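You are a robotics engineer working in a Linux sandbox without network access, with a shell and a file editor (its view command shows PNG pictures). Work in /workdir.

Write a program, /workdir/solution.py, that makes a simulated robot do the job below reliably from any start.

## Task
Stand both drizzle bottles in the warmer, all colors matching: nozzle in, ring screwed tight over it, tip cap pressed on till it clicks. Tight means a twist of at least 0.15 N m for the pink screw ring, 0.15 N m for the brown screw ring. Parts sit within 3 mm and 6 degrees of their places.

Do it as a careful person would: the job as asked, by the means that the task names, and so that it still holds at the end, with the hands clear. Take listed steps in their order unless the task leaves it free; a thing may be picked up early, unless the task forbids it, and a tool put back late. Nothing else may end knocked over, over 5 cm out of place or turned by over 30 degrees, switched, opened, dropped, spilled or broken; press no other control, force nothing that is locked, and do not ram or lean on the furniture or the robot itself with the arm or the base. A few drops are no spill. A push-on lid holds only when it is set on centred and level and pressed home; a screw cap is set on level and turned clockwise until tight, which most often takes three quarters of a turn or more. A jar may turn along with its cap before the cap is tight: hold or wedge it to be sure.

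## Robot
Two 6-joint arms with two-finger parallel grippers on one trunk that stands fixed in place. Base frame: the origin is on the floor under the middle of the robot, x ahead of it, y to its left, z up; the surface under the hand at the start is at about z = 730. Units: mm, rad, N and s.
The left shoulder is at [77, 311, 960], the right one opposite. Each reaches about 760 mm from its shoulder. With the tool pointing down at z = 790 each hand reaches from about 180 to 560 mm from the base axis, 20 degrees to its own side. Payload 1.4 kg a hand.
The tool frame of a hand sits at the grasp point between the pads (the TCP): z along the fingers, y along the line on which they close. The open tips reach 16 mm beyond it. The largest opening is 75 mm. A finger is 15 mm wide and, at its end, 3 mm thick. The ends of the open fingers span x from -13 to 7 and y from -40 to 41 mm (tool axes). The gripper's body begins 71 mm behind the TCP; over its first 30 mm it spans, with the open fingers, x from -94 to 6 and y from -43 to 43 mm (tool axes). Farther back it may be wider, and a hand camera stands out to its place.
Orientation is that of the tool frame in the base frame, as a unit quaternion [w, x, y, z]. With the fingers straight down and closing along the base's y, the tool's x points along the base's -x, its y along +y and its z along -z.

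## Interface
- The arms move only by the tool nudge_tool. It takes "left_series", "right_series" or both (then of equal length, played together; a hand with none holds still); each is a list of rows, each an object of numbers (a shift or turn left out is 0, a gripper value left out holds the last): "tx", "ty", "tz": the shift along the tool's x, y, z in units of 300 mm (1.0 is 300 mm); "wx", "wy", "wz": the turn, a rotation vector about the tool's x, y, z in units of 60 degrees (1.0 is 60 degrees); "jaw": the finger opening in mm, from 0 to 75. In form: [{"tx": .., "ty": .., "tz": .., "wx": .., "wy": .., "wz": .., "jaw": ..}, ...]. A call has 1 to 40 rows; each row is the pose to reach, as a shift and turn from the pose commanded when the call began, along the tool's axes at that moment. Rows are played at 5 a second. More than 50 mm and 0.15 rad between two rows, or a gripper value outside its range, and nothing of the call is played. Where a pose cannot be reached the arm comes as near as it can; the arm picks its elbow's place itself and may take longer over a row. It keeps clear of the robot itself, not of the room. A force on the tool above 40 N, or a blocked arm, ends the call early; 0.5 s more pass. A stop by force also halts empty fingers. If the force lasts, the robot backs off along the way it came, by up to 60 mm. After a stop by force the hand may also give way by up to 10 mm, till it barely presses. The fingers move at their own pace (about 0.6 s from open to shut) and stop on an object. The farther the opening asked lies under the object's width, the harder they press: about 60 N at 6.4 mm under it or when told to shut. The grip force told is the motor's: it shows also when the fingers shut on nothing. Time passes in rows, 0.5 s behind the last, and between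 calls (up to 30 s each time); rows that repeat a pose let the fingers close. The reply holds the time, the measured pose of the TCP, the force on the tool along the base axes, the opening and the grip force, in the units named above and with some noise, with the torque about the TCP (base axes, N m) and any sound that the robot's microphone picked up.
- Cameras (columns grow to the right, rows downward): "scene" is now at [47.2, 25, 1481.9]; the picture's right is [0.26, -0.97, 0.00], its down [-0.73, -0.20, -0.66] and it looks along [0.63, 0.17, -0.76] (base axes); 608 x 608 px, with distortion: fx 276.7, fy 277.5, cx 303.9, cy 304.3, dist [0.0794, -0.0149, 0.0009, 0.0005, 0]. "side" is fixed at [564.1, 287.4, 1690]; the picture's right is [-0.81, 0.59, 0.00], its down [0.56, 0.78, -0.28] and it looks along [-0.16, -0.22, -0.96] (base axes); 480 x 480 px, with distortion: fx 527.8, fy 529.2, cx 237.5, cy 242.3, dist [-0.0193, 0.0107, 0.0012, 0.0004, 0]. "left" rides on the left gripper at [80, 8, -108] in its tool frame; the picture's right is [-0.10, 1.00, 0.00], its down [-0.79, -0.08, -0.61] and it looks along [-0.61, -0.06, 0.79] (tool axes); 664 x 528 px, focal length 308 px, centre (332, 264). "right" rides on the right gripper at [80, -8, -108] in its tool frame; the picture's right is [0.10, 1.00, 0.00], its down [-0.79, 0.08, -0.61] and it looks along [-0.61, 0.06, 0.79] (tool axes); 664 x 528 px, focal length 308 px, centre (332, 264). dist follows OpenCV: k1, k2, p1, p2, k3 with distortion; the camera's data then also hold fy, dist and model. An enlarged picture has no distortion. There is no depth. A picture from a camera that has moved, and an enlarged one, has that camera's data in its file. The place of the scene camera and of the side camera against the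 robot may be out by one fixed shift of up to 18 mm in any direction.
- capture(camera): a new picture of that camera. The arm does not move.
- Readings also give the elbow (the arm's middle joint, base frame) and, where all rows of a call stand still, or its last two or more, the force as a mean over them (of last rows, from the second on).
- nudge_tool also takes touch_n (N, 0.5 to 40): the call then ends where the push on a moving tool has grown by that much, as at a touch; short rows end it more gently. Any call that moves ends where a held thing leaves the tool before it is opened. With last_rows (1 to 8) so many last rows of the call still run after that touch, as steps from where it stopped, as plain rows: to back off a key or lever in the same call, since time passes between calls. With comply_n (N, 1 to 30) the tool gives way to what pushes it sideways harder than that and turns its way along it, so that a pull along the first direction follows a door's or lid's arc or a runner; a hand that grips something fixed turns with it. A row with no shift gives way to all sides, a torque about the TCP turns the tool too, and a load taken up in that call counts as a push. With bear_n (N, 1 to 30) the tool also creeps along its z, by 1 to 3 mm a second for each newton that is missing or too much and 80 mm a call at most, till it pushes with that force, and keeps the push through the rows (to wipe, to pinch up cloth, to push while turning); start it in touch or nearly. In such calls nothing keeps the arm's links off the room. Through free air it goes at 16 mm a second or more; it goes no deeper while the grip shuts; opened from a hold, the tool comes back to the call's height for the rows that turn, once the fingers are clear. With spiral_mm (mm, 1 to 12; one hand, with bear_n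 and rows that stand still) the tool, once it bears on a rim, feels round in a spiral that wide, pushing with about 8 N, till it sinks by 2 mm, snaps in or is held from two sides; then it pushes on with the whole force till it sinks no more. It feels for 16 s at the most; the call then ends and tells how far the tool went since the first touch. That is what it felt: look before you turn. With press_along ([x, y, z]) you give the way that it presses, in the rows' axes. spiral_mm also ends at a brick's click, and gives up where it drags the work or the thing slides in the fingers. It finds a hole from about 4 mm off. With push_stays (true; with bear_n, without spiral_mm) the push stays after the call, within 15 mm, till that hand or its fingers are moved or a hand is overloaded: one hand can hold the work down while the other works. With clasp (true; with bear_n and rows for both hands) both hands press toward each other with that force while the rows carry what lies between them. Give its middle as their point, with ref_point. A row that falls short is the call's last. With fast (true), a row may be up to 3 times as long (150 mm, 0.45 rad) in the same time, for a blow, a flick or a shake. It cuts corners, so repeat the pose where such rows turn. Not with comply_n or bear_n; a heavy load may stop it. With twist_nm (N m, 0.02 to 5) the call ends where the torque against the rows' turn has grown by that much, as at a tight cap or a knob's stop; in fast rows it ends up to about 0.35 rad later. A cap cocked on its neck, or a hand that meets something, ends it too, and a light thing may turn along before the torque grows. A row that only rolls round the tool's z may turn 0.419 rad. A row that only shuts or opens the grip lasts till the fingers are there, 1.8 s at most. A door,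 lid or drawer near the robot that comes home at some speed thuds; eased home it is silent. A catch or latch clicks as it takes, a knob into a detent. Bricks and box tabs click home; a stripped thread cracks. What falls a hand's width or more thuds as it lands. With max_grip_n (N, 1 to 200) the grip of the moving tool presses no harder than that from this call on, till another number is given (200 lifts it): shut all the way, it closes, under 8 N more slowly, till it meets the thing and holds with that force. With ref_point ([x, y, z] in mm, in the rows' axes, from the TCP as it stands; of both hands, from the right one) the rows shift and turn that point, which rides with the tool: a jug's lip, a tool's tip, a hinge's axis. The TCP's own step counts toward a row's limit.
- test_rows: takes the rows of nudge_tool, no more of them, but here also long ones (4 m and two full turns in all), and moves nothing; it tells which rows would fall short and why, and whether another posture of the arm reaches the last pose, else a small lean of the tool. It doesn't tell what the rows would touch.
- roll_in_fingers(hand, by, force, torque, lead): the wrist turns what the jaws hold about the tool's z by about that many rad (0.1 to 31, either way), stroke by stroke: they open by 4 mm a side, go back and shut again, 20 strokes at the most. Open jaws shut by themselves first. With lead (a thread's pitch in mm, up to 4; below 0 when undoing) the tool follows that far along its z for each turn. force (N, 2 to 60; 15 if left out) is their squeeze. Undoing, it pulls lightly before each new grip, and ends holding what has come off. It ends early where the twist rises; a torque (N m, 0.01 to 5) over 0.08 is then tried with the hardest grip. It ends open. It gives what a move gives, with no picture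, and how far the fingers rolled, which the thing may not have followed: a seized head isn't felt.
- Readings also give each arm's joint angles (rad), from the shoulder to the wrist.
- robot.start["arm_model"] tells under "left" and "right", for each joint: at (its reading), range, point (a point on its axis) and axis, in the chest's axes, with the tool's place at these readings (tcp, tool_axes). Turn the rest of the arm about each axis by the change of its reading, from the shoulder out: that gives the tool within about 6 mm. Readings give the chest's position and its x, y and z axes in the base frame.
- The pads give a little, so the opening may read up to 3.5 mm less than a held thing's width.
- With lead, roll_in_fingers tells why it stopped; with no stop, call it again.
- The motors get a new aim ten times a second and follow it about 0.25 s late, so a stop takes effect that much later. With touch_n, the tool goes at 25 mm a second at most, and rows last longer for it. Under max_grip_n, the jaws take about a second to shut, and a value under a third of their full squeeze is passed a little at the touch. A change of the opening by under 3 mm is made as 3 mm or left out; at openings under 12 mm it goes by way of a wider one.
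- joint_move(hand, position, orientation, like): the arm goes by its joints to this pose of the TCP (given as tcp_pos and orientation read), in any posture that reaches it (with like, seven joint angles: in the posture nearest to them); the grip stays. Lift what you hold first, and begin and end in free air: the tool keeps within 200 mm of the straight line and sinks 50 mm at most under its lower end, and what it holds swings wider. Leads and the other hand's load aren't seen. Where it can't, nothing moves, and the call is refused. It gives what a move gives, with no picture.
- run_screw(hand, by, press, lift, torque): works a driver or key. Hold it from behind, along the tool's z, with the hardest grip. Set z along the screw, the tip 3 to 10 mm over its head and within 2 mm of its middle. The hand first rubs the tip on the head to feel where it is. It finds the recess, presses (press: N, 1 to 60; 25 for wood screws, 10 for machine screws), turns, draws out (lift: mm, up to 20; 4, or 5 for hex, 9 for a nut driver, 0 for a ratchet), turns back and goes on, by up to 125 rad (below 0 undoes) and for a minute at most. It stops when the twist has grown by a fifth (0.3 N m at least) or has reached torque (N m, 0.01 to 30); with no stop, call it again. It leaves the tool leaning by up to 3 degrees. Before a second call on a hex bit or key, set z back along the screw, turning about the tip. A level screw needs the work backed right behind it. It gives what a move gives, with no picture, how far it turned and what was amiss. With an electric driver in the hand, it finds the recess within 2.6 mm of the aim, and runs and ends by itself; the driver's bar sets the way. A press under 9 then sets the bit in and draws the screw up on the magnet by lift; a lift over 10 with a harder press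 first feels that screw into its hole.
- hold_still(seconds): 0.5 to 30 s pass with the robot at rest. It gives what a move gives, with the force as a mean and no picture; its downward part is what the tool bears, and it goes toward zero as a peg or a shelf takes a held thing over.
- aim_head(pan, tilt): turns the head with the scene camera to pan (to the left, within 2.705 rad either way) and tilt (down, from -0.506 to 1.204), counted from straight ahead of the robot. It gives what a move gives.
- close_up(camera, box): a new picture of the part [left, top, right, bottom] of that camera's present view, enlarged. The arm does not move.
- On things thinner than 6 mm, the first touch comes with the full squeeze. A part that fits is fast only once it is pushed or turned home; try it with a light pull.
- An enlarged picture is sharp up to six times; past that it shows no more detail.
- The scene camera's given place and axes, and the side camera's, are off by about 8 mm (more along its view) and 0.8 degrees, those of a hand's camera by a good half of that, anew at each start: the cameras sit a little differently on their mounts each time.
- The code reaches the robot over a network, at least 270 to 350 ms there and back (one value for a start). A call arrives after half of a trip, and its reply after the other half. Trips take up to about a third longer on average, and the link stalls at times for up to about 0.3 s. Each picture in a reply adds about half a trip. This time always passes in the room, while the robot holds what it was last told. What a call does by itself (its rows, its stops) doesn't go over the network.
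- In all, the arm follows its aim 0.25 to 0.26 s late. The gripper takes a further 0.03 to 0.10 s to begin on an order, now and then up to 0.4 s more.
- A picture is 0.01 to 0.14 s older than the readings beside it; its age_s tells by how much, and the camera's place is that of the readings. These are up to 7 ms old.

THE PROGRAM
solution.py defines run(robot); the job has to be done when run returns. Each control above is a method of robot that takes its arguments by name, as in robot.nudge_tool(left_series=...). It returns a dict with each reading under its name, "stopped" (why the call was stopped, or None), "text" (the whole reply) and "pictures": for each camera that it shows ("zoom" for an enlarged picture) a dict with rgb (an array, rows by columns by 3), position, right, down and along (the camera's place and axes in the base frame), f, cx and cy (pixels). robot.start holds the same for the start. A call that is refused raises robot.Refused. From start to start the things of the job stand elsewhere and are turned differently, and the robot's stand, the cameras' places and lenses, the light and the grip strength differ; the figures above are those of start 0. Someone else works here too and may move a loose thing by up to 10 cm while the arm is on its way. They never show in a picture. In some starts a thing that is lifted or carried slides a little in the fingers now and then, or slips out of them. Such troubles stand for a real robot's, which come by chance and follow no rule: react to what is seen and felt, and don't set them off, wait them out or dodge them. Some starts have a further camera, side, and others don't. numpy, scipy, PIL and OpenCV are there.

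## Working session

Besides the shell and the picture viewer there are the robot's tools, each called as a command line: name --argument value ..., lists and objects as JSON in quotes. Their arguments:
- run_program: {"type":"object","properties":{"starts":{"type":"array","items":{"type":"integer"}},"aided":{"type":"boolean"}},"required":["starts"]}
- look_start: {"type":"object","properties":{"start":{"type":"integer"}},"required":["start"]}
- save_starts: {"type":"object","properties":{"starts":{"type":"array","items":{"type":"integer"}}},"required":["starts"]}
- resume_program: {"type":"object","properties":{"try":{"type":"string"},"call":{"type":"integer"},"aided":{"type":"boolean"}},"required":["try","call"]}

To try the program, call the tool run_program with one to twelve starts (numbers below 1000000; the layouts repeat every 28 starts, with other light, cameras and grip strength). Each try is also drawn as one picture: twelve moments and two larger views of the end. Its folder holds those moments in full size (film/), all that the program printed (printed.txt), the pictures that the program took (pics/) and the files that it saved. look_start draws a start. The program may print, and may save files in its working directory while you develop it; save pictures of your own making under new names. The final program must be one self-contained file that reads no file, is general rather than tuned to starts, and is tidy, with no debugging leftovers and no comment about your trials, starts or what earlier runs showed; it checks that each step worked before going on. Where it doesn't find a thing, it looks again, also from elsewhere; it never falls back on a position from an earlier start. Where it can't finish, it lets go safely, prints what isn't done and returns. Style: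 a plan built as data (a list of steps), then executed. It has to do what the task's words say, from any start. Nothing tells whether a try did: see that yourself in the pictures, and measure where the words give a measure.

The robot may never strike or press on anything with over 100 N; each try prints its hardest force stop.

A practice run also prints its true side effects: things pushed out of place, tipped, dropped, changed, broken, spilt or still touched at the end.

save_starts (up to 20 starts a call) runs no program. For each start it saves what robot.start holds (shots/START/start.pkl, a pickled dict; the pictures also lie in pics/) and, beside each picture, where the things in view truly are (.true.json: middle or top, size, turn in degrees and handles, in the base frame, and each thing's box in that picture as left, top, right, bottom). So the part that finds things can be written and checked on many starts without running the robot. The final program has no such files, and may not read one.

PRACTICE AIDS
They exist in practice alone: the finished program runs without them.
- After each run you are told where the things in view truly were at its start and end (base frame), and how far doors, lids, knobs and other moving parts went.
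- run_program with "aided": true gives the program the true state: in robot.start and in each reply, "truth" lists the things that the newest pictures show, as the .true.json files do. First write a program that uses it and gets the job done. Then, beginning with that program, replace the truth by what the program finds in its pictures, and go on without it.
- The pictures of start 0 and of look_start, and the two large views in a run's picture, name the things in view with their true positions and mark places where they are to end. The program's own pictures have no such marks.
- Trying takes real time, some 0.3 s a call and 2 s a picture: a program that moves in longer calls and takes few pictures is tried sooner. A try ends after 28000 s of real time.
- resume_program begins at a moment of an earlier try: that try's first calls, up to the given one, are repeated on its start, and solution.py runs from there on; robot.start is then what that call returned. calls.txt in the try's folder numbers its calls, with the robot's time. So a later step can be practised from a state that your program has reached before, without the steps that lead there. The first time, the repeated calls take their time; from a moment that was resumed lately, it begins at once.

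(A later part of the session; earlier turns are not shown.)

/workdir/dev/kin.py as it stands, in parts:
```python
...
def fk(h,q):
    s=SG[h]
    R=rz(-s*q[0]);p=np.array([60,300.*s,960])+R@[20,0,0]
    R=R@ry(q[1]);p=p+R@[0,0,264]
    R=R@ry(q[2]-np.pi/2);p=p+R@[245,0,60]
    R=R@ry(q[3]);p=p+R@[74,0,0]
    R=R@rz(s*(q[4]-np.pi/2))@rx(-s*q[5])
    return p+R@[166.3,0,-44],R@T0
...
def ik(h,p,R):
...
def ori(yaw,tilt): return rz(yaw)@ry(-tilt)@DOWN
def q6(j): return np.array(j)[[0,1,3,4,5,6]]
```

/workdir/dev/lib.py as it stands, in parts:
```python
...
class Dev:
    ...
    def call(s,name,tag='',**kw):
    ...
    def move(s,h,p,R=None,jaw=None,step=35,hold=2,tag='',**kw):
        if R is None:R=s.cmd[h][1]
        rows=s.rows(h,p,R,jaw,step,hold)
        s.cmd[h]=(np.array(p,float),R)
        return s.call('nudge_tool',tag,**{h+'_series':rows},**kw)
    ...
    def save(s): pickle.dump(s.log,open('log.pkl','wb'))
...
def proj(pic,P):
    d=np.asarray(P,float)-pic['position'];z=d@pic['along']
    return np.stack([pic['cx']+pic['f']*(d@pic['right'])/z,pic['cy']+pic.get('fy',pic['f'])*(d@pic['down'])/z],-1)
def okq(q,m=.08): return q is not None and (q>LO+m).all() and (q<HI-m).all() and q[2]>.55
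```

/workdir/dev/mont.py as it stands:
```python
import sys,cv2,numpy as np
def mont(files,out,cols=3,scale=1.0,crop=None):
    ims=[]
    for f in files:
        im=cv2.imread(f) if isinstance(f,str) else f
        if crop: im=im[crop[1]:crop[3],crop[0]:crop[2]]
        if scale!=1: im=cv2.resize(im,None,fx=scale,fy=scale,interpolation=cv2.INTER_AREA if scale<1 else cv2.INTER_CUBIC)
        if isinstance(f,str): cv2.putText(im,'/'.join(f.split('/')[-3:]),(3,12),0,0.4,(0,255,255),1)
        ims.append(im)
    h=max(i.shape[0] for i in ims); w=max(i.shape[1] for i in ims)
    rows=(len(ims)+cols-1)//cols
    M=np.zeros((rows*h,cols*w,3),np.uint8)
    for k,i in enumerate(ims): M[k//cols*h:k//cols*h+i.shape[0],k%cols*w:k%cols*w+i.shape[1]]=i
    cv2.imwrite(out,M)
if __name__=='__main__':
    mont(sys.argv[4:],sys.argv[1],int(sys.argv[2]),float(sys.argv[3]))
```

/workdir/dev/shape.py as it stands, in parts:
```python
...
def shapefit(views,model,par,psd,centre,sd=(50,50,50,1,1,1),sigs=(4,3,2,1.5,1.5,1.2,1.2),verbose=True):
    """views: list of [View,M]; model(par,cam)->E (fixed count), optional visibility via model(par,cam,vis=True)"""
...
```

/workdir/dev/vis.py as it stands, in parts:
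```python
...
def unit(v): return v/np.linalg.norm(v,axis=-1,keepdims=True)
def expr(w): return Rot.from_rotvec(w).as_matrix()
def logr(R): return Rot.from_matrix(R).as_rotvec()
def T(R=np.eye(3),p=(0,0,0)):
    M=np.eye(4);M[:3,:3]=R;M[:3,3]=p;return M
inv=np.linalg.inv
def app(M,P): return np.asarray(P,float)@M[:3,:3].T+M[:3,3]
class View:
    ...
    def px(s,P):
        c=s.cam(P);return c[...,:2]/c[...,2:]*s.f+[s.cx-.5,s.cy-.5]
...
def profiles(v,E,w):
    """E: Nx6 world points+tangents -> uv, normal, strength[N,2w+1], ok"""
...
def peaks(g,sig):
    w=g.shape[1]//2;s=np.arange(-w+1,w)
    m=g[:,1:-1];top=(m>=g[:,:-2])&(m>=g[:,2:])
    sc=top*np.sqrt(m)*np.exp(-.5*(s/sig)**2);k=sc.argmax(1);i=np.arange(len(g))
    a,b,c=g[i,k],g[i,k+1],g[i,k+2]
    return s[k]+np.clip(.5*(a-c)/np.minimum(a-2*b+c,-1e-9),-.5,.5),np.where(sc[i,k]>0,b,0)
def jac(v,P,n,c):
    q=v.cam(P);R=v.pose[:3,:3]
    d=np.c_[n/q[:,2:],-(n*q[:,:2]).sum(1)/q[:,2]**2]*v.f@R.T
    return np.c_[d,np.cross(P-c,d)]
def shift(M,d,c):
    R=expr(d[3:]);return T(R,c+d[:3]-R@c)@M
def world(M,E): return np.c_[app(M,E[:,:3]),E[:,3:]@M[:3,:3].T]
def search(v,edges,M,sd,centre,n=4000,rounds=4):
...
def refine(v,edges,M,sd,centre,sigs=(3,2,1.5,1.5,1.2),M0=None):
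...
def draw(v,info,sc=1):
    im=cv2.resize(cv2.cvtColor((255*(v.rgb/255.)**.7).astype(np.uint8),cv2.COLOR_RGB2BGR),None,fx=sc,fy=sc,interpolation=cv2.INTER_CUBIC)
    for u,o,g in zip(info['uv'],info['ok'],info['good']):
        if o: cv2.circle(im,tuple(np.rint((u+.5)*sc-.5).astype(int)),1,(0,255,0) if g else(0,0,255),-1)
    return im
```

```bash
cd /workdir; cat > dev/t2.py <<'E'
import sys;sys.path.insert(0,'dev')
from shape import *
from scipy.optimize import least_squares
out=pickle.load(open('dev/wfit2.pkl','rb'))
def torques(q):
    pit=np.array([q[1],q[1]+q[2]-np.pi/2,q[1]+q[2]+q[3]-np.pi/2])
    p,R=fk('left',q);a=-q[0];u=np.array([np.cos(a),np.sin(a),0])
    r1=20;r2=r1+264*np.sin(pit[0]);r3=r2+245*np.cos(pit[1])+60*np.sin(pit[1]);g=p-110*R[:,2]-30*R[:,0]-[60,300,0];r4=g@u;lat=g@[-u[1],u[0],0]
    return np.array([0,(r4-r1+1.4*(r3-r1)+1.5*(r2-r1))/1000,(r4-r2+1.2*(r3-r2))/500,(r4-r3)/100,lat/100,R[2,1]])
for run,r in out.items():
    L=pickle.load(open(f'runs/{run}/log.pkl','rb'));mv=[e for e in L if e['name']=='nudge_tool'];dirs={}
    for a,b in zip(mv[:-1],mv[1:]): dirs[b['clock']]=np.clip((q6(b['left_joint angles'])-q6(a['left_joint angles']))/.02,-1,1)
    O=[o for o in r if o[0]=='view' and o[5]>.7]
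    Q=np.array([q6(o[4]['left_joint angles']) for o in O]);S=np.array([dirs[o[4]['clock']] for o in O]);G=np.array([torques(q) for q in Q])
    C=[o[3]@inv(o[2])@o[1].pose for o in O]
    rel=np.array([inv(T(*fk('left',q)[::-1]))@o[1].pose for q,o in zip(Q,O)])
    X0=rel.mean(0);U,_,V=np.linalg.svd(X0[:3,:3]);X0[:3,:3]=U@V
    print(run,len(O))
    def res(x,full=False):
        X=T(expr(x[3:6])@X0[:3,:3],X0[:3,3]+x[:3]);W=x[12:15];o=[]
        for q,c,oo,s,g in zip(Q,C,O,S,G):
            c=shift(c,np.r_[W[0],W[1],0,0,0,W[2]],oo[3][:3,3])
            p,R=fk('left',q+x[6:12]+x[15:21]*s+x[21:27]*g+x[27:33]*(q-Q.mean(0)));tt=c@inv(X)
            o.append(np.r_[tt[:3,3]-p,np.degrees(logr(tt[:3,:3]@R.T))])
        o=np.array(o)
        return o if full else np.r_[(o*[1,1,1,3,3,3]).ravel()*2,x/np.array([8]*3+[.012]*3+[.05]*6+[.3,.3,.005]+[BS]*6+[GS]*6+[KS]*6)]
    for BS,GS,KS in((1e-5,1e-5,1e-5),(.02,1e-5,1e-5),(1e-5,.03,1e-5),(.02,.03,1e-5),(.02,.03,.05)):
        s=least_squares(res,np.zeros(33),loss='soft_l1',x_scale='jac');x=s.x*1e3
        print(' cam',s.x[:3],np.degrees(s.x[3:6]),'mad',1.48*np.median(abs(res(s.x,True)),0),'\n     off',x[6:12].round(),'play',x[15:21].round(),'flex',x[21:27].round(),'gain',x[27:].round())
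E
python3 dev/t2.py
```

```text
006_start0 22
 cam [-8.04 -1.37  6.29] [-0.15  0.13 -0.06] mad [0.72 1.16 1.21 0.29 0.38 0.22] 
     off [-16.   4.   9.  21. -22.   2.] play [-0. -0.  0. -0.  0.  0.] flex [ 0. -0. -0.  0. -0. -0.] gain [-0. -0.  0. -0. -0. -0.]
 cam [-8.3  -1.56  4.29] [-0.19  0.1  -0.06] mad [0.56 1.12 1.17 0.22 0.36 0.17] 
     off [-19.  22. -10.  22. -22.   2.] play [-3. -3.  0.  1. -2. -1.] flex [ 0. -0.  0.  0.  0. -0.] gain [-0. -0.  0. -0.  0. -0.]
 cam [-9.32 -1.45  3.41] [-0.15  0.15 -0.06] mad [0.9  1.47 0.72 0.33 0.26 0.21] 
     off [-19.  46. -12.  18. -22.   1.] play [-0. -0. -0.  0.  0.  0.] flex [ -0. -22.   8. -10.  20.  -7.] gain [-0. -0.  0. -0.  0. -0.]
 cam [-8.67 -1.67  2.58] [-0.21  0.09 -0.05] mad [0.53 1.1  0.86 0.22 0.36 0.19] 
     off [-19.  49. -25.  18. -23.   3.] play [-3. -1. -0. -0. -2. -1.] flex [ -0. -21.  16. -10.  16.  -3.] gain [-0. -0.  0.  0.  0. -0.]
 cam [-8.13 -1.69  2.39] [-0.23  0.08 -0.06] mad [0.56 1.02 0.67 0.24 0.38 0.16] 
     off [-19.  30. -27.  19. -23.   2.] play [-3. -1. -1. -0. -2. -1.] flex [ 0. -1. 14. -7.  6. -4.] gain [-15. -15.   3.   4.  -4.  -3.]
006_start3 23
 cam [-0.67 -4.14  0.23] [-0.17  0.26 -0.03] mad [0.51 1.12 0.82 0.23 0.29 0.15] 
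     off [-11.  -1.   4.  39.  -5.  21.] play [-0. -0.  0. -0.  0.  0.] flex [-0. -0. -0.  0.  0. -0.] gain [-0. -0.  0. -0.  0. -0.]
 cam [-0.04 -4.01 -0.27] [-0.19  0.17 -0.02] mad [0.4  0.67 0.69 0.26 0.21 0.15] 
     off [-13.  12. -16.  45.  -6.  19.] play [-3. -0.  1. -1. -2. -1.] flex [-0. -0. -0.  0.  0.  0.] gain [-0. -0.  0. -0.  0. -0.]
 cam [-1.61 -4.59 -0.27] [-0.35  0.32 -0.04] mad [0.36 1.05 0.78 0.23 0.28 0.16] 
     off [-15.  42. -28.  45.  -6.  29.] play [-0. -0.  0. -0.  0.  0.] flex [  0. -19.   0.  15.  27.  -5.] gain [-0. -0.  0. -0. -0. -0.]
 cam [-0.92 -4.34 -1.5 ] [-0.27  0.18 -0.03] mad [0.36 0.91 0.85 0.24 0.26 0.14] 
     off [-15.  49. -38.  46.  -7.  24.] play [-3.  0.  0. -1. -2. -1.] flex [  0. -20.   6.   8.  19.   5.] gain [-0. -0.  0. -0. -0. -0.]
 cam [-0.37 -4.06 -2.42] [-0.21  0.17 -0.03] mad [0.35 0.65 1.02 0.25 0.28 0.17] 
     off [-15.  36. -43.  46.  -6.  22.] play [-3.  0.  0. -1. -2. -0.] flex [-0. -6.  8.  1. 10.  3.] gain [-15.  -9.   4.   0.  -4.  -5.]
006_start14 24
 cam [-0.44 -2.51  1.45] [-0.18  0.08 -0.  ] mad [0.29 0.72 1.07 0.19 0.24 0.15] 
     off [  5. -10.  13.  -6.  14.   3.] play [-0. -0.  0. -0.  0.  0.] flex [-0.  0. -0.  0. -0.  0.] gain [-0.  0. -0. -0. -0. -0.]
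 cam [-0.   -2.35  0.54] [-0.11  0.06  0.01] mad [0.3  0.3  0.88 0.16 0.21 0.16] 
     off [ 4. -6. 10. -7. 14. -0.] play [-2. -1. -1. -1. -1. -1.] flex [-0.  0. -0.  0. -0.  0.] gain [ 0.  0. -0. -0. -0. -0.]
 cam [ 0.14 -2.56  3.27] [-0.19  0.05  0.  ] mad [0.24 0.69 0.81 0.16 0.16 0.16] 
     off [  5. -19.   8.  -3.  13.   2.] play [-0. -0.  0. -0.  0.  0.] flex [ -0.   6.  -0.  16. -12.   3.] gain [ 0. -0. -0. -0. -0. -0.]
 cam [ 0.35 -2.38  1.99] [-0.12  0.03  0.01] mad [0.26 0.25 0.69 0.17 0.12 0.17] 
     off [  4. -18.   4.  -4.  13.  -0.] play [-1. -1. -1. -1. -0. -1.] flex [  0.   7.   3.  12. -18.   4.] gain [ 0. -0. -0. -0. -0. -0.]
 cam [-0.2  -2.31  0.84] [-0.12  0.    0.02] mad [0.4  0.36 0.6  0.16 0.14 0.16] 
     off [  4. -31.  35.  -9.  13.  -1.] play [-2. -1. -0.  0. -0.  0.] flex [  0.  16. -17.   5.   2.   0.] gain [  2. -23. -17. -18.  -7.  -2.]
```

```bash
cd /workdir; cat > dev/fing.py <<'E'
import sys;sys.path.insert(0,'dev')
from shape import *
from mont import mont
from scipy.optimize import least_squares
def mount(h):
    s=SG[h];r=np.array([-.0975*s,.9952,0]);a=unit(np.array([-.6092,-.0597*s,.7908]));d=unit(np.cross(a,r));r=np.cross(d,a)
    return T(np.c_[r,d,a],[79.8,7.9*s,-107.5])
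def ln(a,b,n,m=0):
    a,b=np.array(a,float),np.array(b,float);t=m+(1-2*m)*(np.arange(n)+.5)/n;return np.c_[a+t[:,None]*(b-a),np.tile(unit(b-a),(n,1))]
if __name__=='__main__':
  L=pickle.load(open('runs/006_start0/log.pkl','rb'));Z=[e for e in L if e['tag']=='jawz']
  X=mount('left');X[:3,3]+=[-7.5,-1.2,4.5]
  v=View(Z[0]['pictures']['zoom'],X)
  obs={'O0':[(40,-1,197,88),(40,1,402,70),(20,-1,241,83),(20,1,356,74)],'O1':[(40,-1,165,167),(40,1,452,150),(20,-1,210,163),(20,1,397,152)],'O2':[(20,-1,28,378),(20,1,560,330),(0,-1,112,375),(0,1,478,350)],
   'I0':[(40,-1,206,87),(40,1,392,70),(20,-1,251,83),(20,1,345,74)],'I1':[(40,-1,214,135),(40,1,393,122),(20,-1,260,132),(20,1,349,124)],'I2':[(40,-1,217,430),(40,1,429,415),(20,-1,264,428),(20,1,384,420)]}
  P={}
  for k,o in obs.items():
    f=lambda x:np.concatenate([v.px([x[0],s*(x[1]+j/2),x[2]])-np.array([a,b])/.9 for j,s,a,b in o])
    r=least_squares(f,[0,0,0]);P[k]=r.x;print(k,r.x,r.fun.round(0))
  pickle.dump(P,open('dev/P0.pkl','wb'))
E
python3 dev/fing.py
```

```text
O0 [ 3.23  2.4  10.67] [-0. -1.  1.  0.  1.  1. -0. -0.]
O1 [-7.53  9.83 -3.44] [-2.  2. -5. -3.  0.  3.  2. -1.]
O2 [ 11.9   20.34 -63.27] [ 2. -5.  8. 14.  3. -7. -3. -2.]
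I0 [4.26 0.02 9.09] [-0. -1.  0.  1.  1. -1.  0.  1.]
I1 [-7.67  0.    7.36] [ 1.  0.  1. -1. -1. -0. -1.  1.]
I2 [-49.51   2.11 -38.39] [ 1. -2.  4.  3.  1. -2. -1.  0.]
```

```bash
cd /workdir; cat > dev/fing2.py <<'E'
import sys;sys.path.insert(0,'dev')
from fing import *
import shape
P=pickle.load(open('dev/P0.pkl','rb'))
def model(par,jaw):
    O0,O1,O2,I0,I1,I2=par.reshape(6,3)
    E=np.vstack([ln(O0,O1,10,.12),ln(O1,O2,26,.1),ln(I0,I1,5,.2),ln(I1,I2,26,.1),ln(I0,O0,3,.25)])
    E[:,1]+=jaw/2
    return np.vstack([E,E*[1,-1,1,1,-1,1]])
par=np.concatenate([P[k] for k in('O0','O1','O2','I0','I1','I2')])
V=[]
for run in('006_start0','006_start3','006_start14'):
    L=pickle.load(open(f'runs/{run}/log.pkl','rb'))
    Z=[e for e in L if e['tag'] in('jaw','jawz')]
    for h,z in(('left',Z[:8]),('right',Z[8:])):
        V.append([h,[(View(list(e['pictures'].values())[0],mount(h)),e['read'][h+'_opening']) for e in z if e['read'][h+'_opening']>10 and (e['tag']=='jawz')==(e['read'][h+'_opening']<70)],np.eye(4),run])
for s in range(40):
    d=pickle.load(open(f'shots/{s}/start.pkl','rb'))
    for h in SG: V.append([h,[(View(d['pictures'][h],mount(h)),d[h+'_opening'])],np.eye(4),s])
c0=[80,0,-107];SD=np.array([5,3,5,.008,.008,.008])
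for g in V:
    v,j=g[1][-1];E=model(par,j);g[2]=search(v,lambda c:E,np.eye(4),[5,3,5,.005,.005,.005],c0)
p0=par.copy()
for sig in(4,3,3,2,2,1.5,1.5,1.2,1.2,1.2):
    H=np.eye(18)/2**2;b=(p0-par)/2**2;st_=[];qs=[]
    for g in V:
        M=g[2];A=np.diag(1/SD**2);a=np.r_[c0-app(M,c0),-logr(M[:3,:3])]/SD**2;B=0;q=[]
        for v,j in g[1]:
            E=world(M,model(par,j));uv,n,gg,ok=profiles(v,E,int(3*sig)+2);r,st=peaks(gg,sig);J=jac(v,E[:,:3],n,app(M,c0))
            K=np.stack([((v.px(app(M,model(par+.01*e,j)[:,:3]))-uv)*n).sum(1)/.01 for e in np.eye(18)],1)
            w=ok*st**2/(st**2+.04**2)/(1+(r/(.7*sig))**2)**2*4
            A=A+(J*w[:,None]).T@J;a=a+J.T@(w*r);B=B+(J*w[:,None]).T@K;H+=(K*w[:,None]).T@K;b+=K.T@(w*r);q.append((abs(r[ok])<1).mean())
        H-=B.T@np.linalg.solve(A,B);b-=B.T@np.linalg.solve(A,a);st_.append((A,a,B));qs.append(np.mean(q))
    d=np.linalg.solve(H,b);par=par+d
    for g,(A,a,B) in zip(V,st_): g[2]=shift(g[2],np.linalg.solve(A,a-B@d),app(g[2],c0))
    print(sig,np.mean(qs),np.min(qs),np.array(qs[:6]))
print(par.reshape(6,3).round(2).tolist())
for h in SG:
    D=np.array([np.r_[app(inv(g[2]),mount(h)[:3,3])-mount(h)[:3,3],-np.degrees(logr(g[2][:3,:3]))] for g in V if g[0]==h]);print(h,D[:3],D[3:].mean(0),D[3:].std(0),abs(D).max(0))
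ims=[]
for g in V[:2]+V[7:9]:
    for v,j in g[1][:1]+g[1][2:]:
        M,I=refine(v,lambda c:model(par,j),g[2],[1e-6]*6,c0,sigs=(1.2,));ims.append(draw(v,I))
mont(ims,'dev/m1.png',3,.95)
E
python3 dev/fing2.py
```

```text
4 0.45725000320956766 0.20952380952380953 [0.38 0.21 0.23 0.29 0.36 0.4 ]
3 0.6353783300711808 0.45 [0.6  0.69 0.56 0.6  0.68 0.67]
3 0.7611030866489809 0.55 [0.75 0.79 0.74 0.74 0.78 0.79]
2 0.9288581493611978 0.6928571428571428 [0.89 0.9  0.93 0.93 0.9  0.92]
2 0.9616021156609375 0.7 [0.97 0.94 0.97 0.97 0.97 0.97]
1.5 0.9669162352975804 0.6714285714285714 [0.97 0.95 0.97 0.96 0.97 0.97]
1.5 0.9675511619641989 0.6857142857142857 [0.97 0.95 0.97 0.97 0.97 0.97]
1.2 0.9687139526618729 0.6928571428571428 [0.97 0.95 0.97 0.97 0.97 0.97]
1.2 0.9677718404787384 0.6642857142857143 [0.97 0.94 0.97 0.96 0.97 0.96]
1.2 0.9678272114643419 0.6857142857142857 [0.98 0.94 0.97 0.96 0.97 0.96]
[[5.08, 2.8, 15.15], [5.35, 7.57, -12.48], [5.44, 27.52, -60.27], [3.95, 0.45, 15.95], [-7.43, -0.53, 11.82], [-51.22, 2.24, -36.83]]
left [[-5.   -1.12  7.84 -0.02 -0.2  -0.22]
 [-0.13 -2.61 -3.14 -0.03  0.14  0.01]
 [ 0.28 -1.81 -1.49 -0.03  0.04 -0.09]] [-1.14 -0.44 -0.51  0.16  0.01  0.02] [3.36 2.36 4.76 0.27 0.3  0.23] [ 7.56  6.12 10.62  0.9   1.25  0.55]
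right [[ 3.43  0.76 -0.61  0.07 -0.53 -0.07]
 [-1.91  5.97 -1.13 -0.2   0.03 -0.02]
 [-1.42  5.62 -0.37 -0.57 -0.25 -0.34]] [ 0.22 -0.37 -1.24 -0.06 -0.04 -0.09] [4.18 3.29 4.94 0.29 0.27 0.26] [11.35  6.22 10.78  0.78  0.62  0.6 ]
```

View /workdir/dev/m1.png

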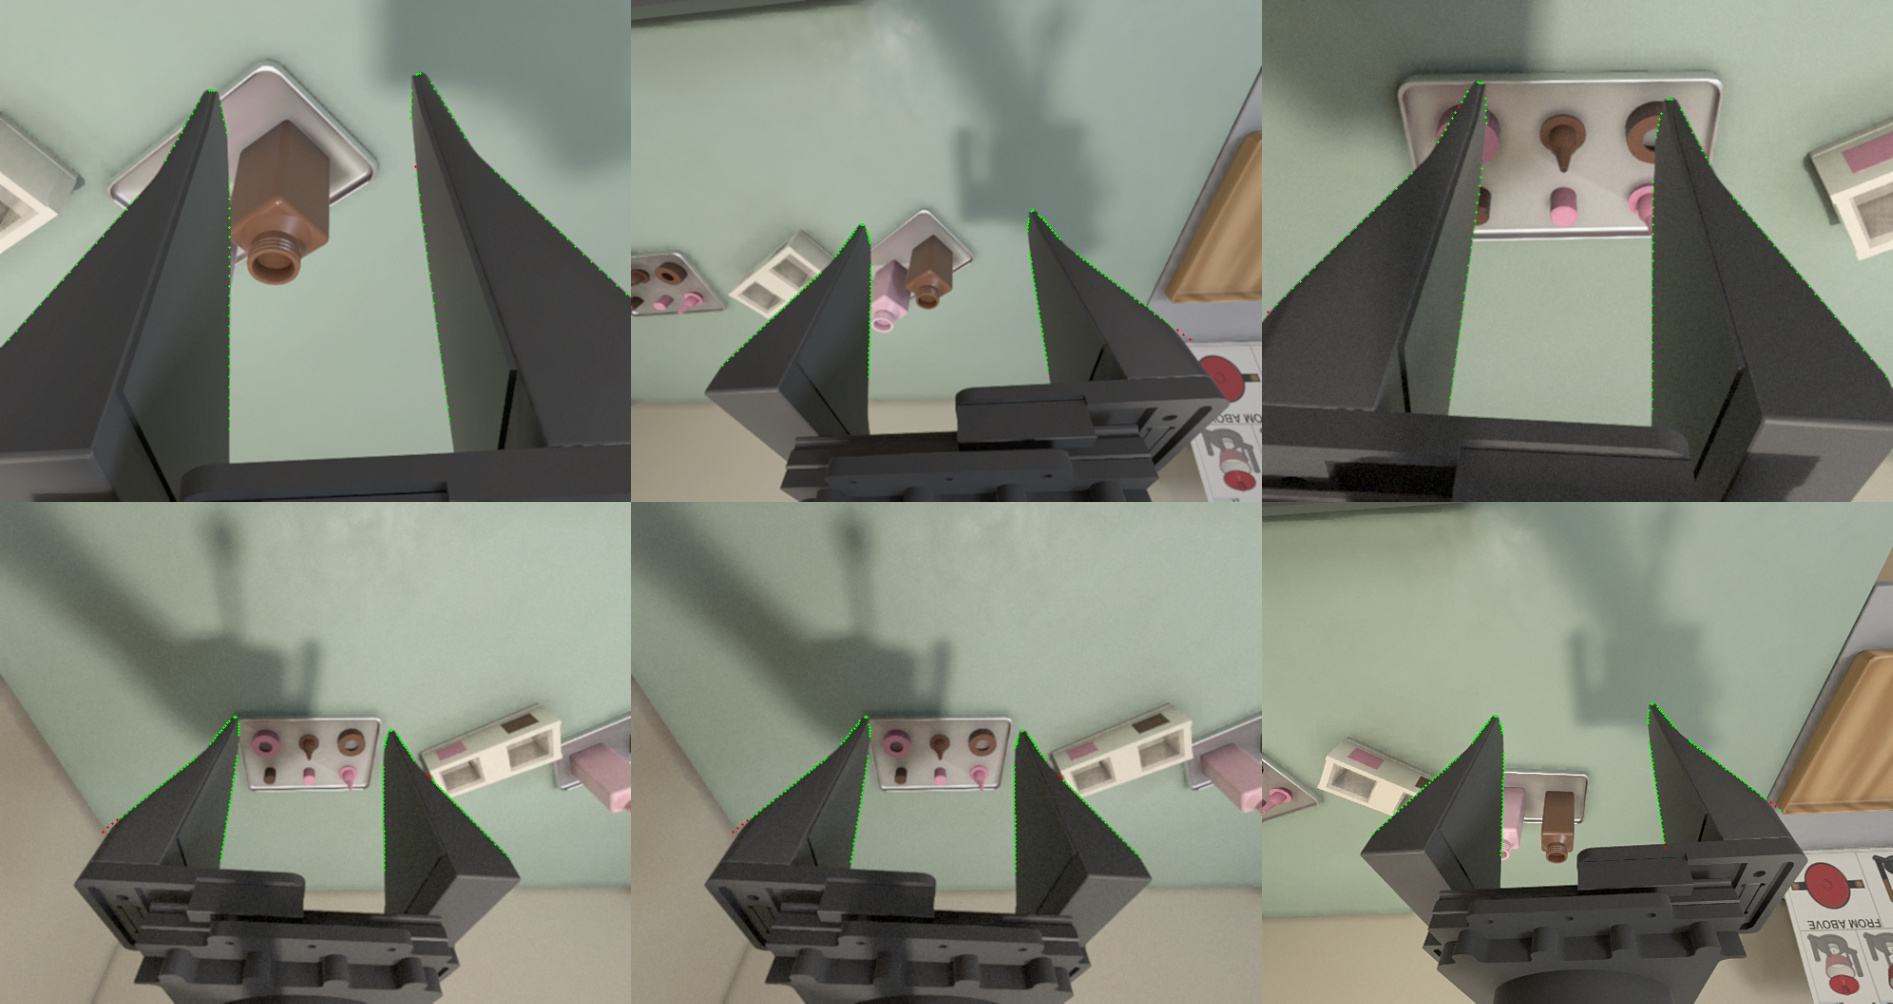

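```bash
cd /workdir; cat >> dev/kin.py <<'E'
def jacobian(h,q):
    p,R=fk(h,q);J=np.zeros((6,6))
    for j in range(6):
        d=np.zeros(6);d[j]=1e-5;p1,R1=fk(h,q+d);J[:3,j]=(p1-p)/1e-5;J[3:,j]=Rot.from_matrix(R1@R.T).as_rotvec()/1e-5
    return J
E
cat > dev/t.py <<'E'
import sys;sys.path.insert(0,'dev')
from lib import *
h='left'
for run in('005_start0','006_start0','006_start3','006_start14'):
    L=pickle.load(open(f'runs/{run}/log.pkl','rb'));X=[];Y=[];S=[];pq=None
    for e in L:
        if e['name']!='nudge_tool' or h+'_series' not in e['kw'] or e['tag']=='':continue
        p,R=e['cmd'][h];qc=ik(h,p,R);q=q6(e[h+'_joint angles']);J=jacobian(h,q);J[:3]/=1000
        X.append(qc-q);Y.append(J.T@np.r_[e.get(h+'_mean force',e[h+'_ft_force']),e[h+'_moment']]);S.append(q-pq if pq is not None else q*0);pq=q
    X=np.array(X);Y=np.array(Y);S=np.array(S)
    print(run)
    for j in range(6):
        c=np.polyfit(X[:,j],Y[:,j],1);a=X[S[:,j]>.03,j]*1e3;b=X[S[:,j]<-.03,j]*1e3
        print('  ',j,'K %.1f off %.2f res %.2f'%(-c[0],c[1],(Y[:,j]-np.polyval(c,X[:,j])).std()),' cmd-q up %.1f+-%.1f down %.1f+-%.1f'%(np.median(a),a.std(),np.median(b),b.std()))
E
python3 dev/t.py
sed -e 's/p,R=fk(.left.,q+x\[6:12\]+x\[15:21\]\*s+x\[21:27\]\*g+x\[27:33\]\*(q-Q.mean(0)));/&p=p+GAIN*R@((inv(T(*fk("left",q)[::-1]))@oo[1].pose)[:3,3]-X0[:3,3]);/' -e 's/for BS,GS,KS in.*/for BS,GS,KS,GAIN in((.02,1e-5,1e-5,0),(.02,1e-5,1e-5,1),(.02,1e-5,1e-5,-1)):/' -e "s/,'.n     off.*/,s.cost)/" dev/t2.py > dev/t3.py; python3 dev/t3.py
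```

```text
005_start0
   0 K 17.8 off -0.02 res 0.23  cmd-q up 1.6+-2.7 down -4.7+-2.2
   1 K -8.0 off 0.06 res 0.30  cmd-q up 15.8+-6.7 down -13.6+-7.6
   2 K 34.2 off -0.07 res 0.42  cmd-q up 6.4+-11.1 down -17.7+-16.1
   3 K -20.3 off -0.02 res 0.38  cmd-q up 14.0+-9.3 down -5.3+-7.6
   4 K -0.6 off -0.01 res 0.09  cmd-q up 8.3+-1.3 down -9.4+-3.4
   5 K 3.3 off -0.00 res 0.04  cmd-q up 4.9+-3.8 down -10.1+-2.9
006_start0
   0 K 8.1 off -0.01 res 0.10  cmd-q up 2.6+-1.6 down -4.7+-1.1
   1 K -16.7 off 0.04 res 0.19  cmd-q up 18.9+-4.5 down -13.5+-7.3
   2 K 46.6 off -0.17 res 0.40  cmd-q up 6.8+-6.6 down -22.8+-7.8
   3 K -40.2 off -0.01 res 0.40  cmd-q up 13.5+-4.7 down -3.9+-8.3
   4 K 0.7 off 0.00 res 0.04  cmd-q up 8.5+-2.3 down -9.1+-2.2
   5 K 2.5 off -0.00 res 0.06  cmd-q up 6.1+-3.8 down -7.4+-2.1
006_start3
   0 K 15.2 off -0.01 res 0.08  cmd-q up 3.3+-1.0 down -3.9+-1.5
   1 K -18.0 off 0.09 res 0.21  cmd-q up 14.7+-2.7 down -14.5+-6.1
   2 K 65.7 off -0.18 res 0.44  cmd-q up 2.6+-4.7 down -12.6+-4.8
   3 K -36.4 off 0.04 res 0.44  cmd-q up 12.3+-4.1 down -7.9+-9.3
   4 K 0.9 off -0.00 res 0.03  cmd-q up 9.9+-2.3 down -9.9+-2.1
   5 K 3.7 off -0.01 res 0.07  cmd-q up 7.8+-2.5 down -7.7+-2.4
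006_start14
   0 K 14.6 off -0.02 res 0.08  cmd-q up 3.1+-1.9 down -2.8+-2.0
   1 K -11.9 off 0.15 res 0.17  cmd-q up 15.3+-4.5 down -17.0+-11.7
   2 K 48.6 off 0.05 res 0.50  cmd-q up 3.9+-7.5 down -11.0+-9.0
   3 K -31.5 off 0.07 res 0.51  cmd-q up 8.1+-6.6 down -3.8+-8.4
   4 K 0.5 off 0.01 res 0.04  cmd-q up 6.5+-1.7 down -8.9+-2.3
   5 K 2.8 off -0.00 res 0.07  cmd-q up 7.8+-1.7 down -8.6+-2.0
006_start0 22
 cam [-8.3  -1.56  4.29] [-0.19  0.1  -0.06] mad [0.56 1.12 1.17 0.22 0.36 0.17] 435.78278218517016
 cam [-7.5  -1.37  4.99] [-0.18  0.11 -0.09] mad [0.62 0.75 0.92 0.22 0.39 0.17] 432.5575839058785
 cam [-9.04 -1.84  3.65] [-0.2   0.09 -0.04] mad [0.65 1.35 1.13 0.22 0.34 0.16] 442.9020191560031
006_start3 23
 cam [-0.04 -4.01 -0.27] [-0.19  0.17 -0.02] mad [0.4  0.67 0.69 0.26 0.21 0.15] 99.78359047649033
 cam [-0.21 -3.5   0.22] [-0.24  0.17 -0.04] mad [0.51 0.81 0.98 0.26 0.18 0.15] 96.43386052733364
 cam [ 0.17 -4.43 -0.77] [-0.14  0.16 -0.02] mad [0.5  0.65 1.05 0.27 0.24 0.15] 107.9868080272117
006_start14 24
 cam [-0.   -2.35  0.54] [-0.11  0.06  0.01] mad [0.3  0.3  0.88 0.16 0.21 0.16] 162.02314717835313
 cam [ 0.47 -2.35  0.4 ] [-0.1   0.09  0.01] mad [0.23 0.45 0.78 0.17 0.2  0.17] 157.94089023367755
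 cam [-0.55 -2.35  0.68] [-0.12  0.04  0.01] mad [0.4  0.63 0.91 0.17 0.2  0.17] 172.6965983904854
```

```bash
cd /workdir; cat > solution.py <<'E'
import sys;sys.path.insert(0,'/workdir/dev')
from lib import *
def run(robot):
    D=Dev(robot)
    def shot(h,name,yaw,tilt,dist,z,half,zc=None):
        W=np.array(D.truth[name]['centre']);W[2]=zc or W[2]
        R=ori(yaw,np.radians(tilt));p=np.array([W[0]-dist*np.cos(yaw),W[1]-dist*np.sin(yaw),z])
        if not okq(ik(h,p,R)): print('no',name);return
        D.move(h,p,R,hold=3)
        r=D.call('capture','full',camera=h);pic=r['pictures'][h];u=proj(pic,W);k=max(half*pic['f']/np.linalg.norm(W-pic['position']),55)
        D.call('close_up',name,camera=h,box=[int(u[0]-k),int(u[1]-k*.8),int(u[0]+k),int(u[1]+k*.8)])
    h='right'
    D.move(h,[380,-90,850],ori(0,.4))
    shot(h,'brown nozzle',0.,30,75,775,45)
    shot(h,'pink screw ring',0.,30,75,775,45)
    shot(h,'pink nozzle',0.,30,90,775,45)
    D.move(h,[440,-30,830],ori(0,.4))
    shot(h,'pink nozzle',0.3,15,10,810,45)
    shot(h,'pink tip cap',0.2,25,30,795,35)
    shot(h,'pink screw ring',0.,5,-20,790,40)
    shot(h,'pink screw ring',0.,25,10,780,40)
    D.move(h,[350,-150,900],ori(0,.2))
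    h='left'
    D.move(h,[330,330,900],ori(0,.4))
    shot(h,'pink drizzle bottle',0.,30,75,850,50,825)
    shot(h,'pink drizzle bottle',0.,42,110,815,50,825)
    shot(h,'pink drizzle bottle',0.,30,150,800,100,790)
    D.move(h,[400,330,900],ori(0,.4))
    shot(h,'pink drizzle bottle',0.,15,0,885,50,835)
    D.save()
E
```

```text
(no output)
```

run_program --starts '[14]' --aided true

```text
start 14: the program ran to its end; ended at 46 s after 38 calls; force stops 0; side effects: none; picture: runs/007_start14/film.png
truly, at the start (base frame, mm): bottle warmer middle [531.0, 102.0, 752.0], turned -3.0 degrees; pink drizzle bottle middle [487.0, 321.0, 788.0], turned -115.0 degrees; pink nozzle middle [507.0, -58.0, 755.0], turned 97.0 degrees; brown drizzle bottle middle [526.0, 391.0, 788.0], turned -115.0 degrees; brown nozzle middle [455.0, -125.0, 755.0], turned 97.0 degrees; pink screw ring middle [462.0, -185.0, 742.0], turned 97.0 degrees; pink tip cap middle [516.0, -118.0, 745.0], turned 97.0 degrees; brown screw ring middle [447.0, -66.0, 742.0], turned 97.0 degrees; brown tip cap middle [522.0, -177.0, 745.0], turned 97.0 degrees; nozzle tray middle [484.0, -122.0, 735.0], turned -83.0 degrees; bottle tray middle [504.0, 357.0, 735.0], turned -115.0 degrees
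truly, at the end (base frame, mm): bottle warmer middle [531.0, 102.0, 752.0], turned -3.0 degrees; pink drizzle bottle middle [487.0, 321.0, 788.0], turned -115.0 degrees; pink nozzle middle [507.0, -58.0, 755.0], turned 97.0 degrees; brown drizzle bottle middle [526.0, 391.0, 788.0], turned -115.0 degrees; brown nozzle middle [455.0, -125.0, 755.0], turned 97.0 degrees; pink screw ring middle [462.0, -185.0, 742.0], turned 97.0 degrees; pink tip cap middle [516.0, -118.0, 745.0], turned 97.0 degrees; brown screw ring middle [447.0, -66.0, 742.0], turned 97.0 degrees; brown tip cap middle [522.0, -177.0, 745.0], turned 97.0 degrees; bottle tray middle [504.0, 357.0, 735.0], turned -115.0 degrees; nozzle tray middle [484.0, -122.0, 735.0], turned -83.0 degrees
```

```bash
cd /workdir; cat > dev/t.py <<'E'
import sys;sys.path.insert(0,'dev')
from lib import *
from mont import mont
import cv2
L=pickle.load(open('runs/007_start14/log.pkl','rb'))
g=lambda e:cv2.cvtColor(list(e['pictures'].values())[0]['rgb'],cv2.COLOR_RGB2BGR)
gam=lambda i:(255*(i/255.)**.7).astype(np.uint8)
mont([gam(g(e)) for e in L if e['name']=='close_up'],'dev/m1.png',4,.75)
E
python3 dev/t.py
```

```text
(no output)
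```

View /workdir/dev/m1.png

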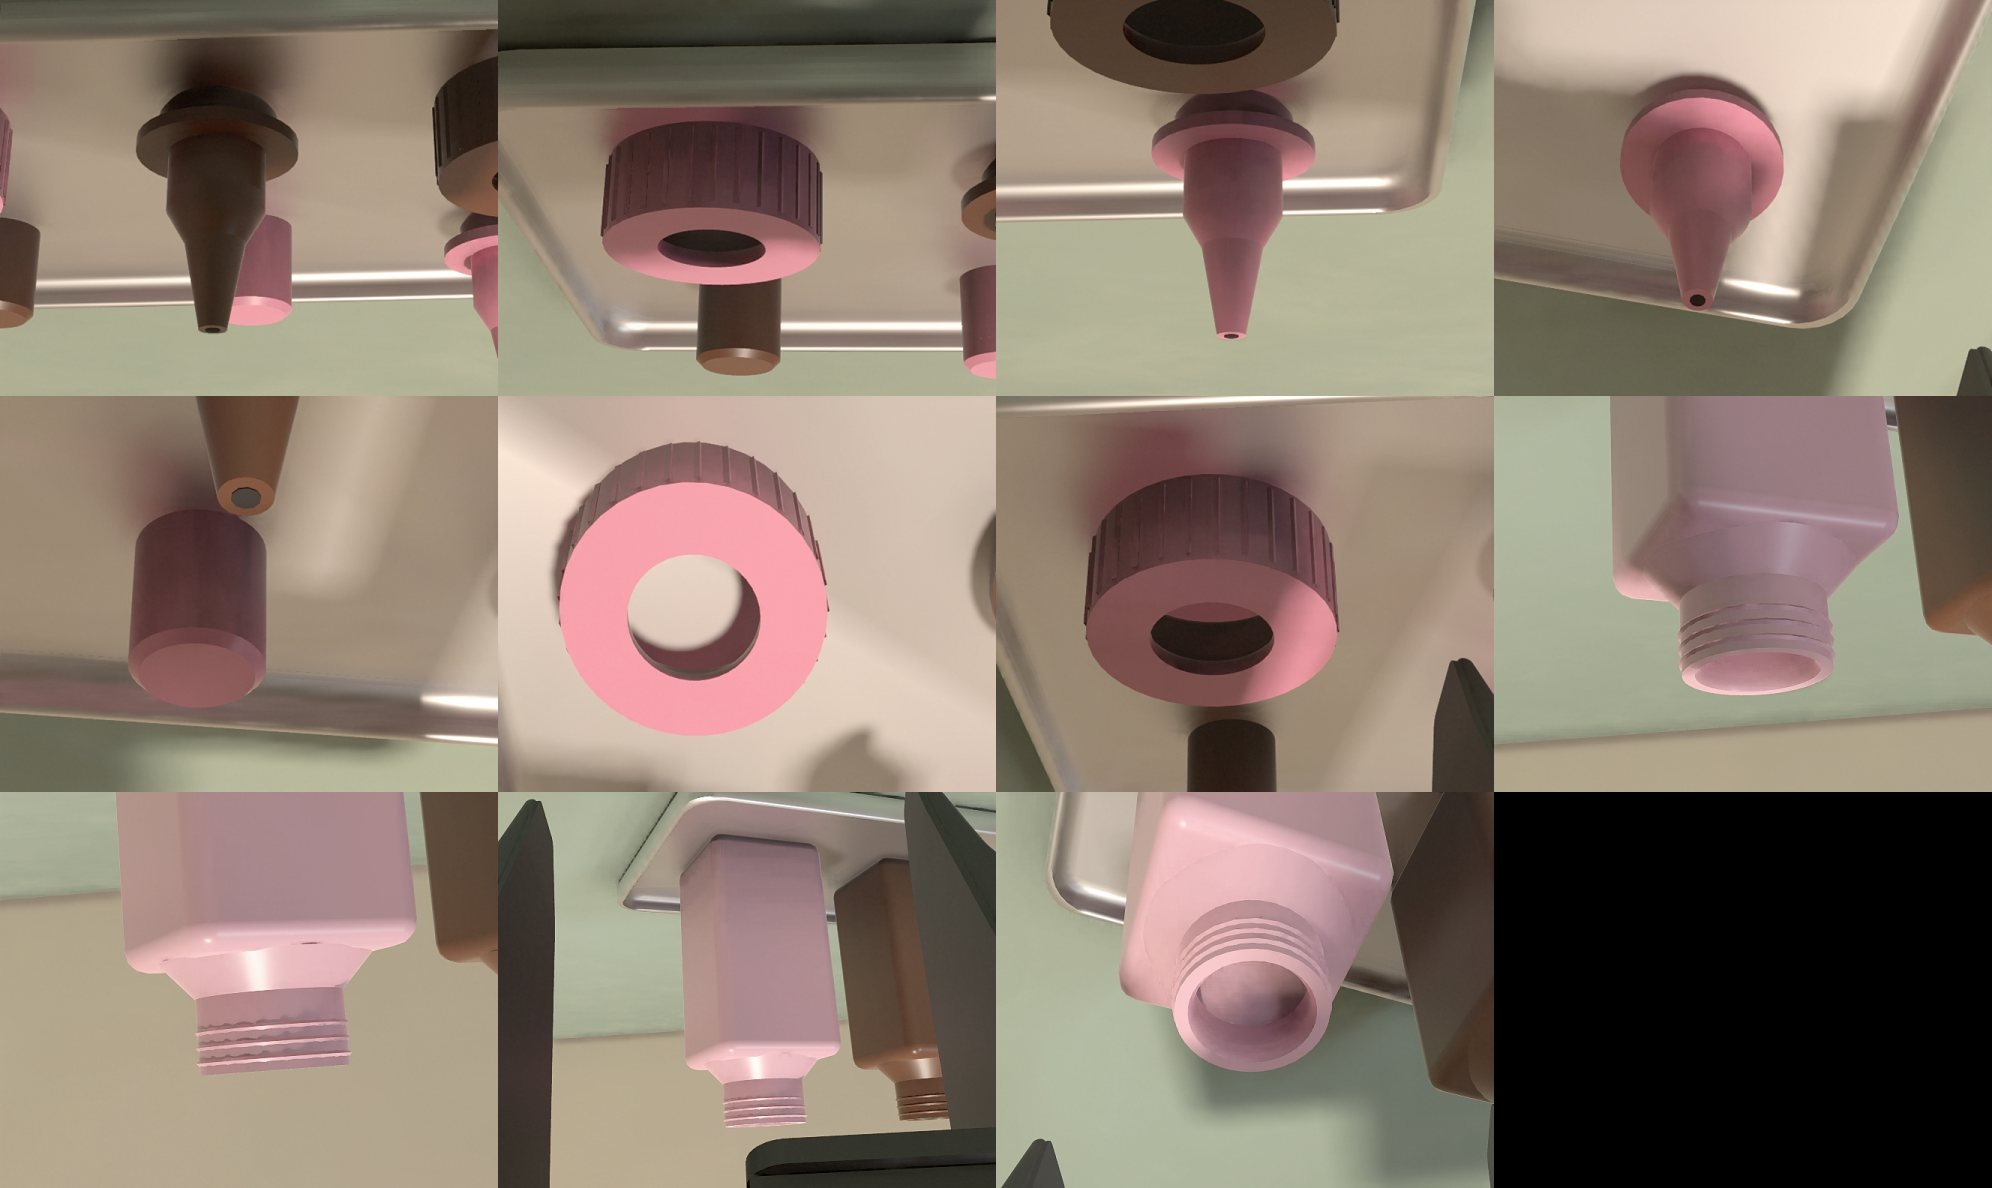

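```bash
cd /workdir; cat > dev/parts.py <<'E'
import sys;sys.path.insert(0,'dev')
from fing import *
def circle(r,z,n,ph=0):
    a=ph+np.arange(n)*2*np.pi/n;return np.c_[r*np.cos(a),r*np.sin(a),np.full(n,z),-np.sin(a),np.cos(a),0*a]
def lathe(prof,rings,c,n=48,m=8):
    E=[circle(r,z,n) for r,z in rings];ph=np.arctan2(c[1],c[0]);rho=np.hypot(c[0],c[1])
    for (r1,z1),(r2,z2) in zip(prof[:-1],prof[1:]):
        if z2-z1<1.2:continue
        k=(r1+(r1-r2)/(z2-z1)*(z1-c[2]))/rho
        for s in(1,-1):
            a=ph+s*np.arccos(np.clip(k,-1,1));d=np.array([np.cos(a),np.sin(a)])
            E.append(ln([*r1*d,z1],[*r2*d,z2],m,.1))
    return np.vstack(E)
def in_lathe(prof,bore,P):
    r=np.hypot(P[...,0],P[...,1]);z=P[...,2];pr=np.array(prof)
    return (r<np.interp(z,pr[:,1]+np.arange(len(pr))*1e-4,pr[:,0],-1,-1)-.05)&~((r<bore[0]+.05)&(z>bore[1]))
STEPS=np.r_[.3:5:.4,5:120:1.]
def visible(E,c,inside):
    return ~inside(E[:,None,:3]+STEPS[:,None]*unit(c-E[:,:3])[:,None]).any(1)
def nozzle(p,c):
    rp,z1,rf,z2,rb,z3,rc,z4,rt,z5=p
    prof=[(rp,0),(rp,z1),(rf,z1),(rf,z2),(rb,z2),(rb,z3),(rc,z4),(rt,z5)]
    E=lathe(prof,[(rp,0),(rf,z1),(rf,z2),(rt,z5),(rb,z3)],c);return E,visible(E,c,lambda P:in_lathe(prof,(0,99),P))
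def ring(p,c):
    r,h,rh,t=p;prof=[(r,0),(r,h)]
    E=lathe(prof,[(r,0),(r,h),(rh,h),(rh,h-t)],c);return E,visible(E,c,lambda P:in_lathe(prof,(rh,-1),P))
def cap(p,c):
    r,z1,rt,h=p;prof=[(r,0),(r,z1),(rt,h)]
    E=lathe(prof,prof,c);return E,visible(E,c,lambda P:in_lathe(prof,(0,99),P))
def bottle(p,c):
    a,hb,e,rs,zs,rn,h,rb,rt=p;prof=[(rs,hb),(rn,zs),(rn,zs+4),(rt,zs+5),(rt,h-2),(rn,h-1.5),(rn,h)]
    E=[lathe(prof,[(rn,h),(rb,h),(rn,zs)],c)];k=a-e;C=[(k,k),(-k,k),(-k,-k),(k,-k)]
    for i in range(4):
        for A,B in(([*C[i],e],[*C[i],hb-e]),([*C[i],e],[*C[i-1],e]),([*C[i],hb-e],[*C[i-1],hb-e])):
            S=ln(A,B,14,.03);n=unit(np.cross(S[:,3:],c-S[:,:3]))
            E+=[S+np.c_[s*e*n,0*n] for s in(1,-1)]
    E=np.vstack(E)
    def box(P): return np.linalg.norm(np.maximum(abs(P-[0,0,hb/2])-[k,k,hb/2-e],0),axis=-1)<e-.1
    ins=lambda P:box(P)|in_lathe(prof,(rb,h-10),P)
    vis=visible(E,c,ins);nb=len(E)-24*14
    vis[nb:]&=~box(E[nb:,None,:3]-STEPS[:,None]*unit(c-E[nb:,:3])[:,None]).any(1)
    return E,vis
if __name__=='__main__':
  L=pickle.load(open('runs/007_start14/log.pkl','rb'));Z=[e for e in L if e['name']=='close_up']
  tr={t['name']:t for e in L for t in e.get('truth',[])};ims=[]
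  for key,model,p,psd,cz in(('nozzle',nozzle,[11,6,15,8,8.5,21,5,27,2.4,43],[2,2,.001,2,2,2,2,2,2,2],20),('ring',ring,[19,16,9.3,2.5],[.001,2,2,2],8),('cap',cap,[9.4,20,8,21.5],[.001,2,2,2],10),('bottle',bottle,[24,84,3,22,92,15,108,12,15.5],[.001,3,2,2,3,2,3,2,2],90)):
    V=[];p=np.array(p,float);ed=lambda c:(lambda E,v:E[v])(*model(p,c))
    for e in Z:
        if key not in e['tag']:continue
        v=View(e['pictures']['zoom']);t=tr[e['tag']];M=T(rz(np.radians(t['yaw'])),t['centre'][:2]+[734])
        M=search(v,ed,M,[4,4,4,.015,.015,.02*(key=='bottle')],[0,0,cz],rounds=5);V.append([v,M])
    p=shapefit(V,model,p,psd,[0,0,cz],sd=(50,50,50,.03,.03,.05 if key=='bottle' else 1e-4),sigs=(8,8,6,6,4,4,3,3,2,2,1.5,1.5,1.5),verbose=False);print(key,p)
    for v,M in V:
        M,I=refine(v,ed,M,[5,5,5,.01,.01,1e-4],[0,0,cz]);ims.append(draw(v,I));print(I['q'],M[:3,3],np.degrees(M[:2,2]))
  mont(ims,'dev/m1.png',4,.75)
E
python3 dev/parts.py
```

```text
sd [0.02 0.02 0.   0.02 0.01 0.03 0.02 0.06 0.01 0.03]
nozzle [10.84  6.07 15.    8.6   9.01 20.    5.42 26.24  2.5  42.28]
0.7869565217391304 [ 458.32 -132.29  736.58] [-0.8   2.43]
0.8114035087719298 [508.76 -61.09 737.79] [-1.22  2.21]
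0.8584905660377359 [511.32 -65.38 736.96] [-1.11  2.07]
sd [0.   0.01 0.   0.01]
ring [19.   15.57  9.46  2.82]
0.8903225806451613 [ 459.55 -191.7   737.27] [-0.42  2.51]
0.8417721518987342 [ 461.22 -193.75  738.47] [-0.32  2.33]
0.8269230769230769 [ 460.58 -190.69  736.96] [-0.48  2.69]
sd [0.   0.03 0.01 0.03]
cap [ 9.4  19.85  7.9  21.33]
0.9785714285714285 [ 519.15 -125.25  736.82] [-1.04  2.49]
sd [0.   0.13 0.18 0.1  0.17 0.03 0.19 0.03 0.03]
bottle [ 24.    82.9    4.1   21.82  90.39  15.15 105.47  12.55  15.13]
0.49282296650717705 [494.16 321.33 735.86] [-5.52  0.66]
0.6062992125984252 [491.11 323.71 732.85] [0.35 0.37]
0.6234817813765182 [496.14 323.82 730.32] [-3.68  0.23]
0.835820895522388 [489.14 321.31 733.7 ] [0.04 0.39]
```

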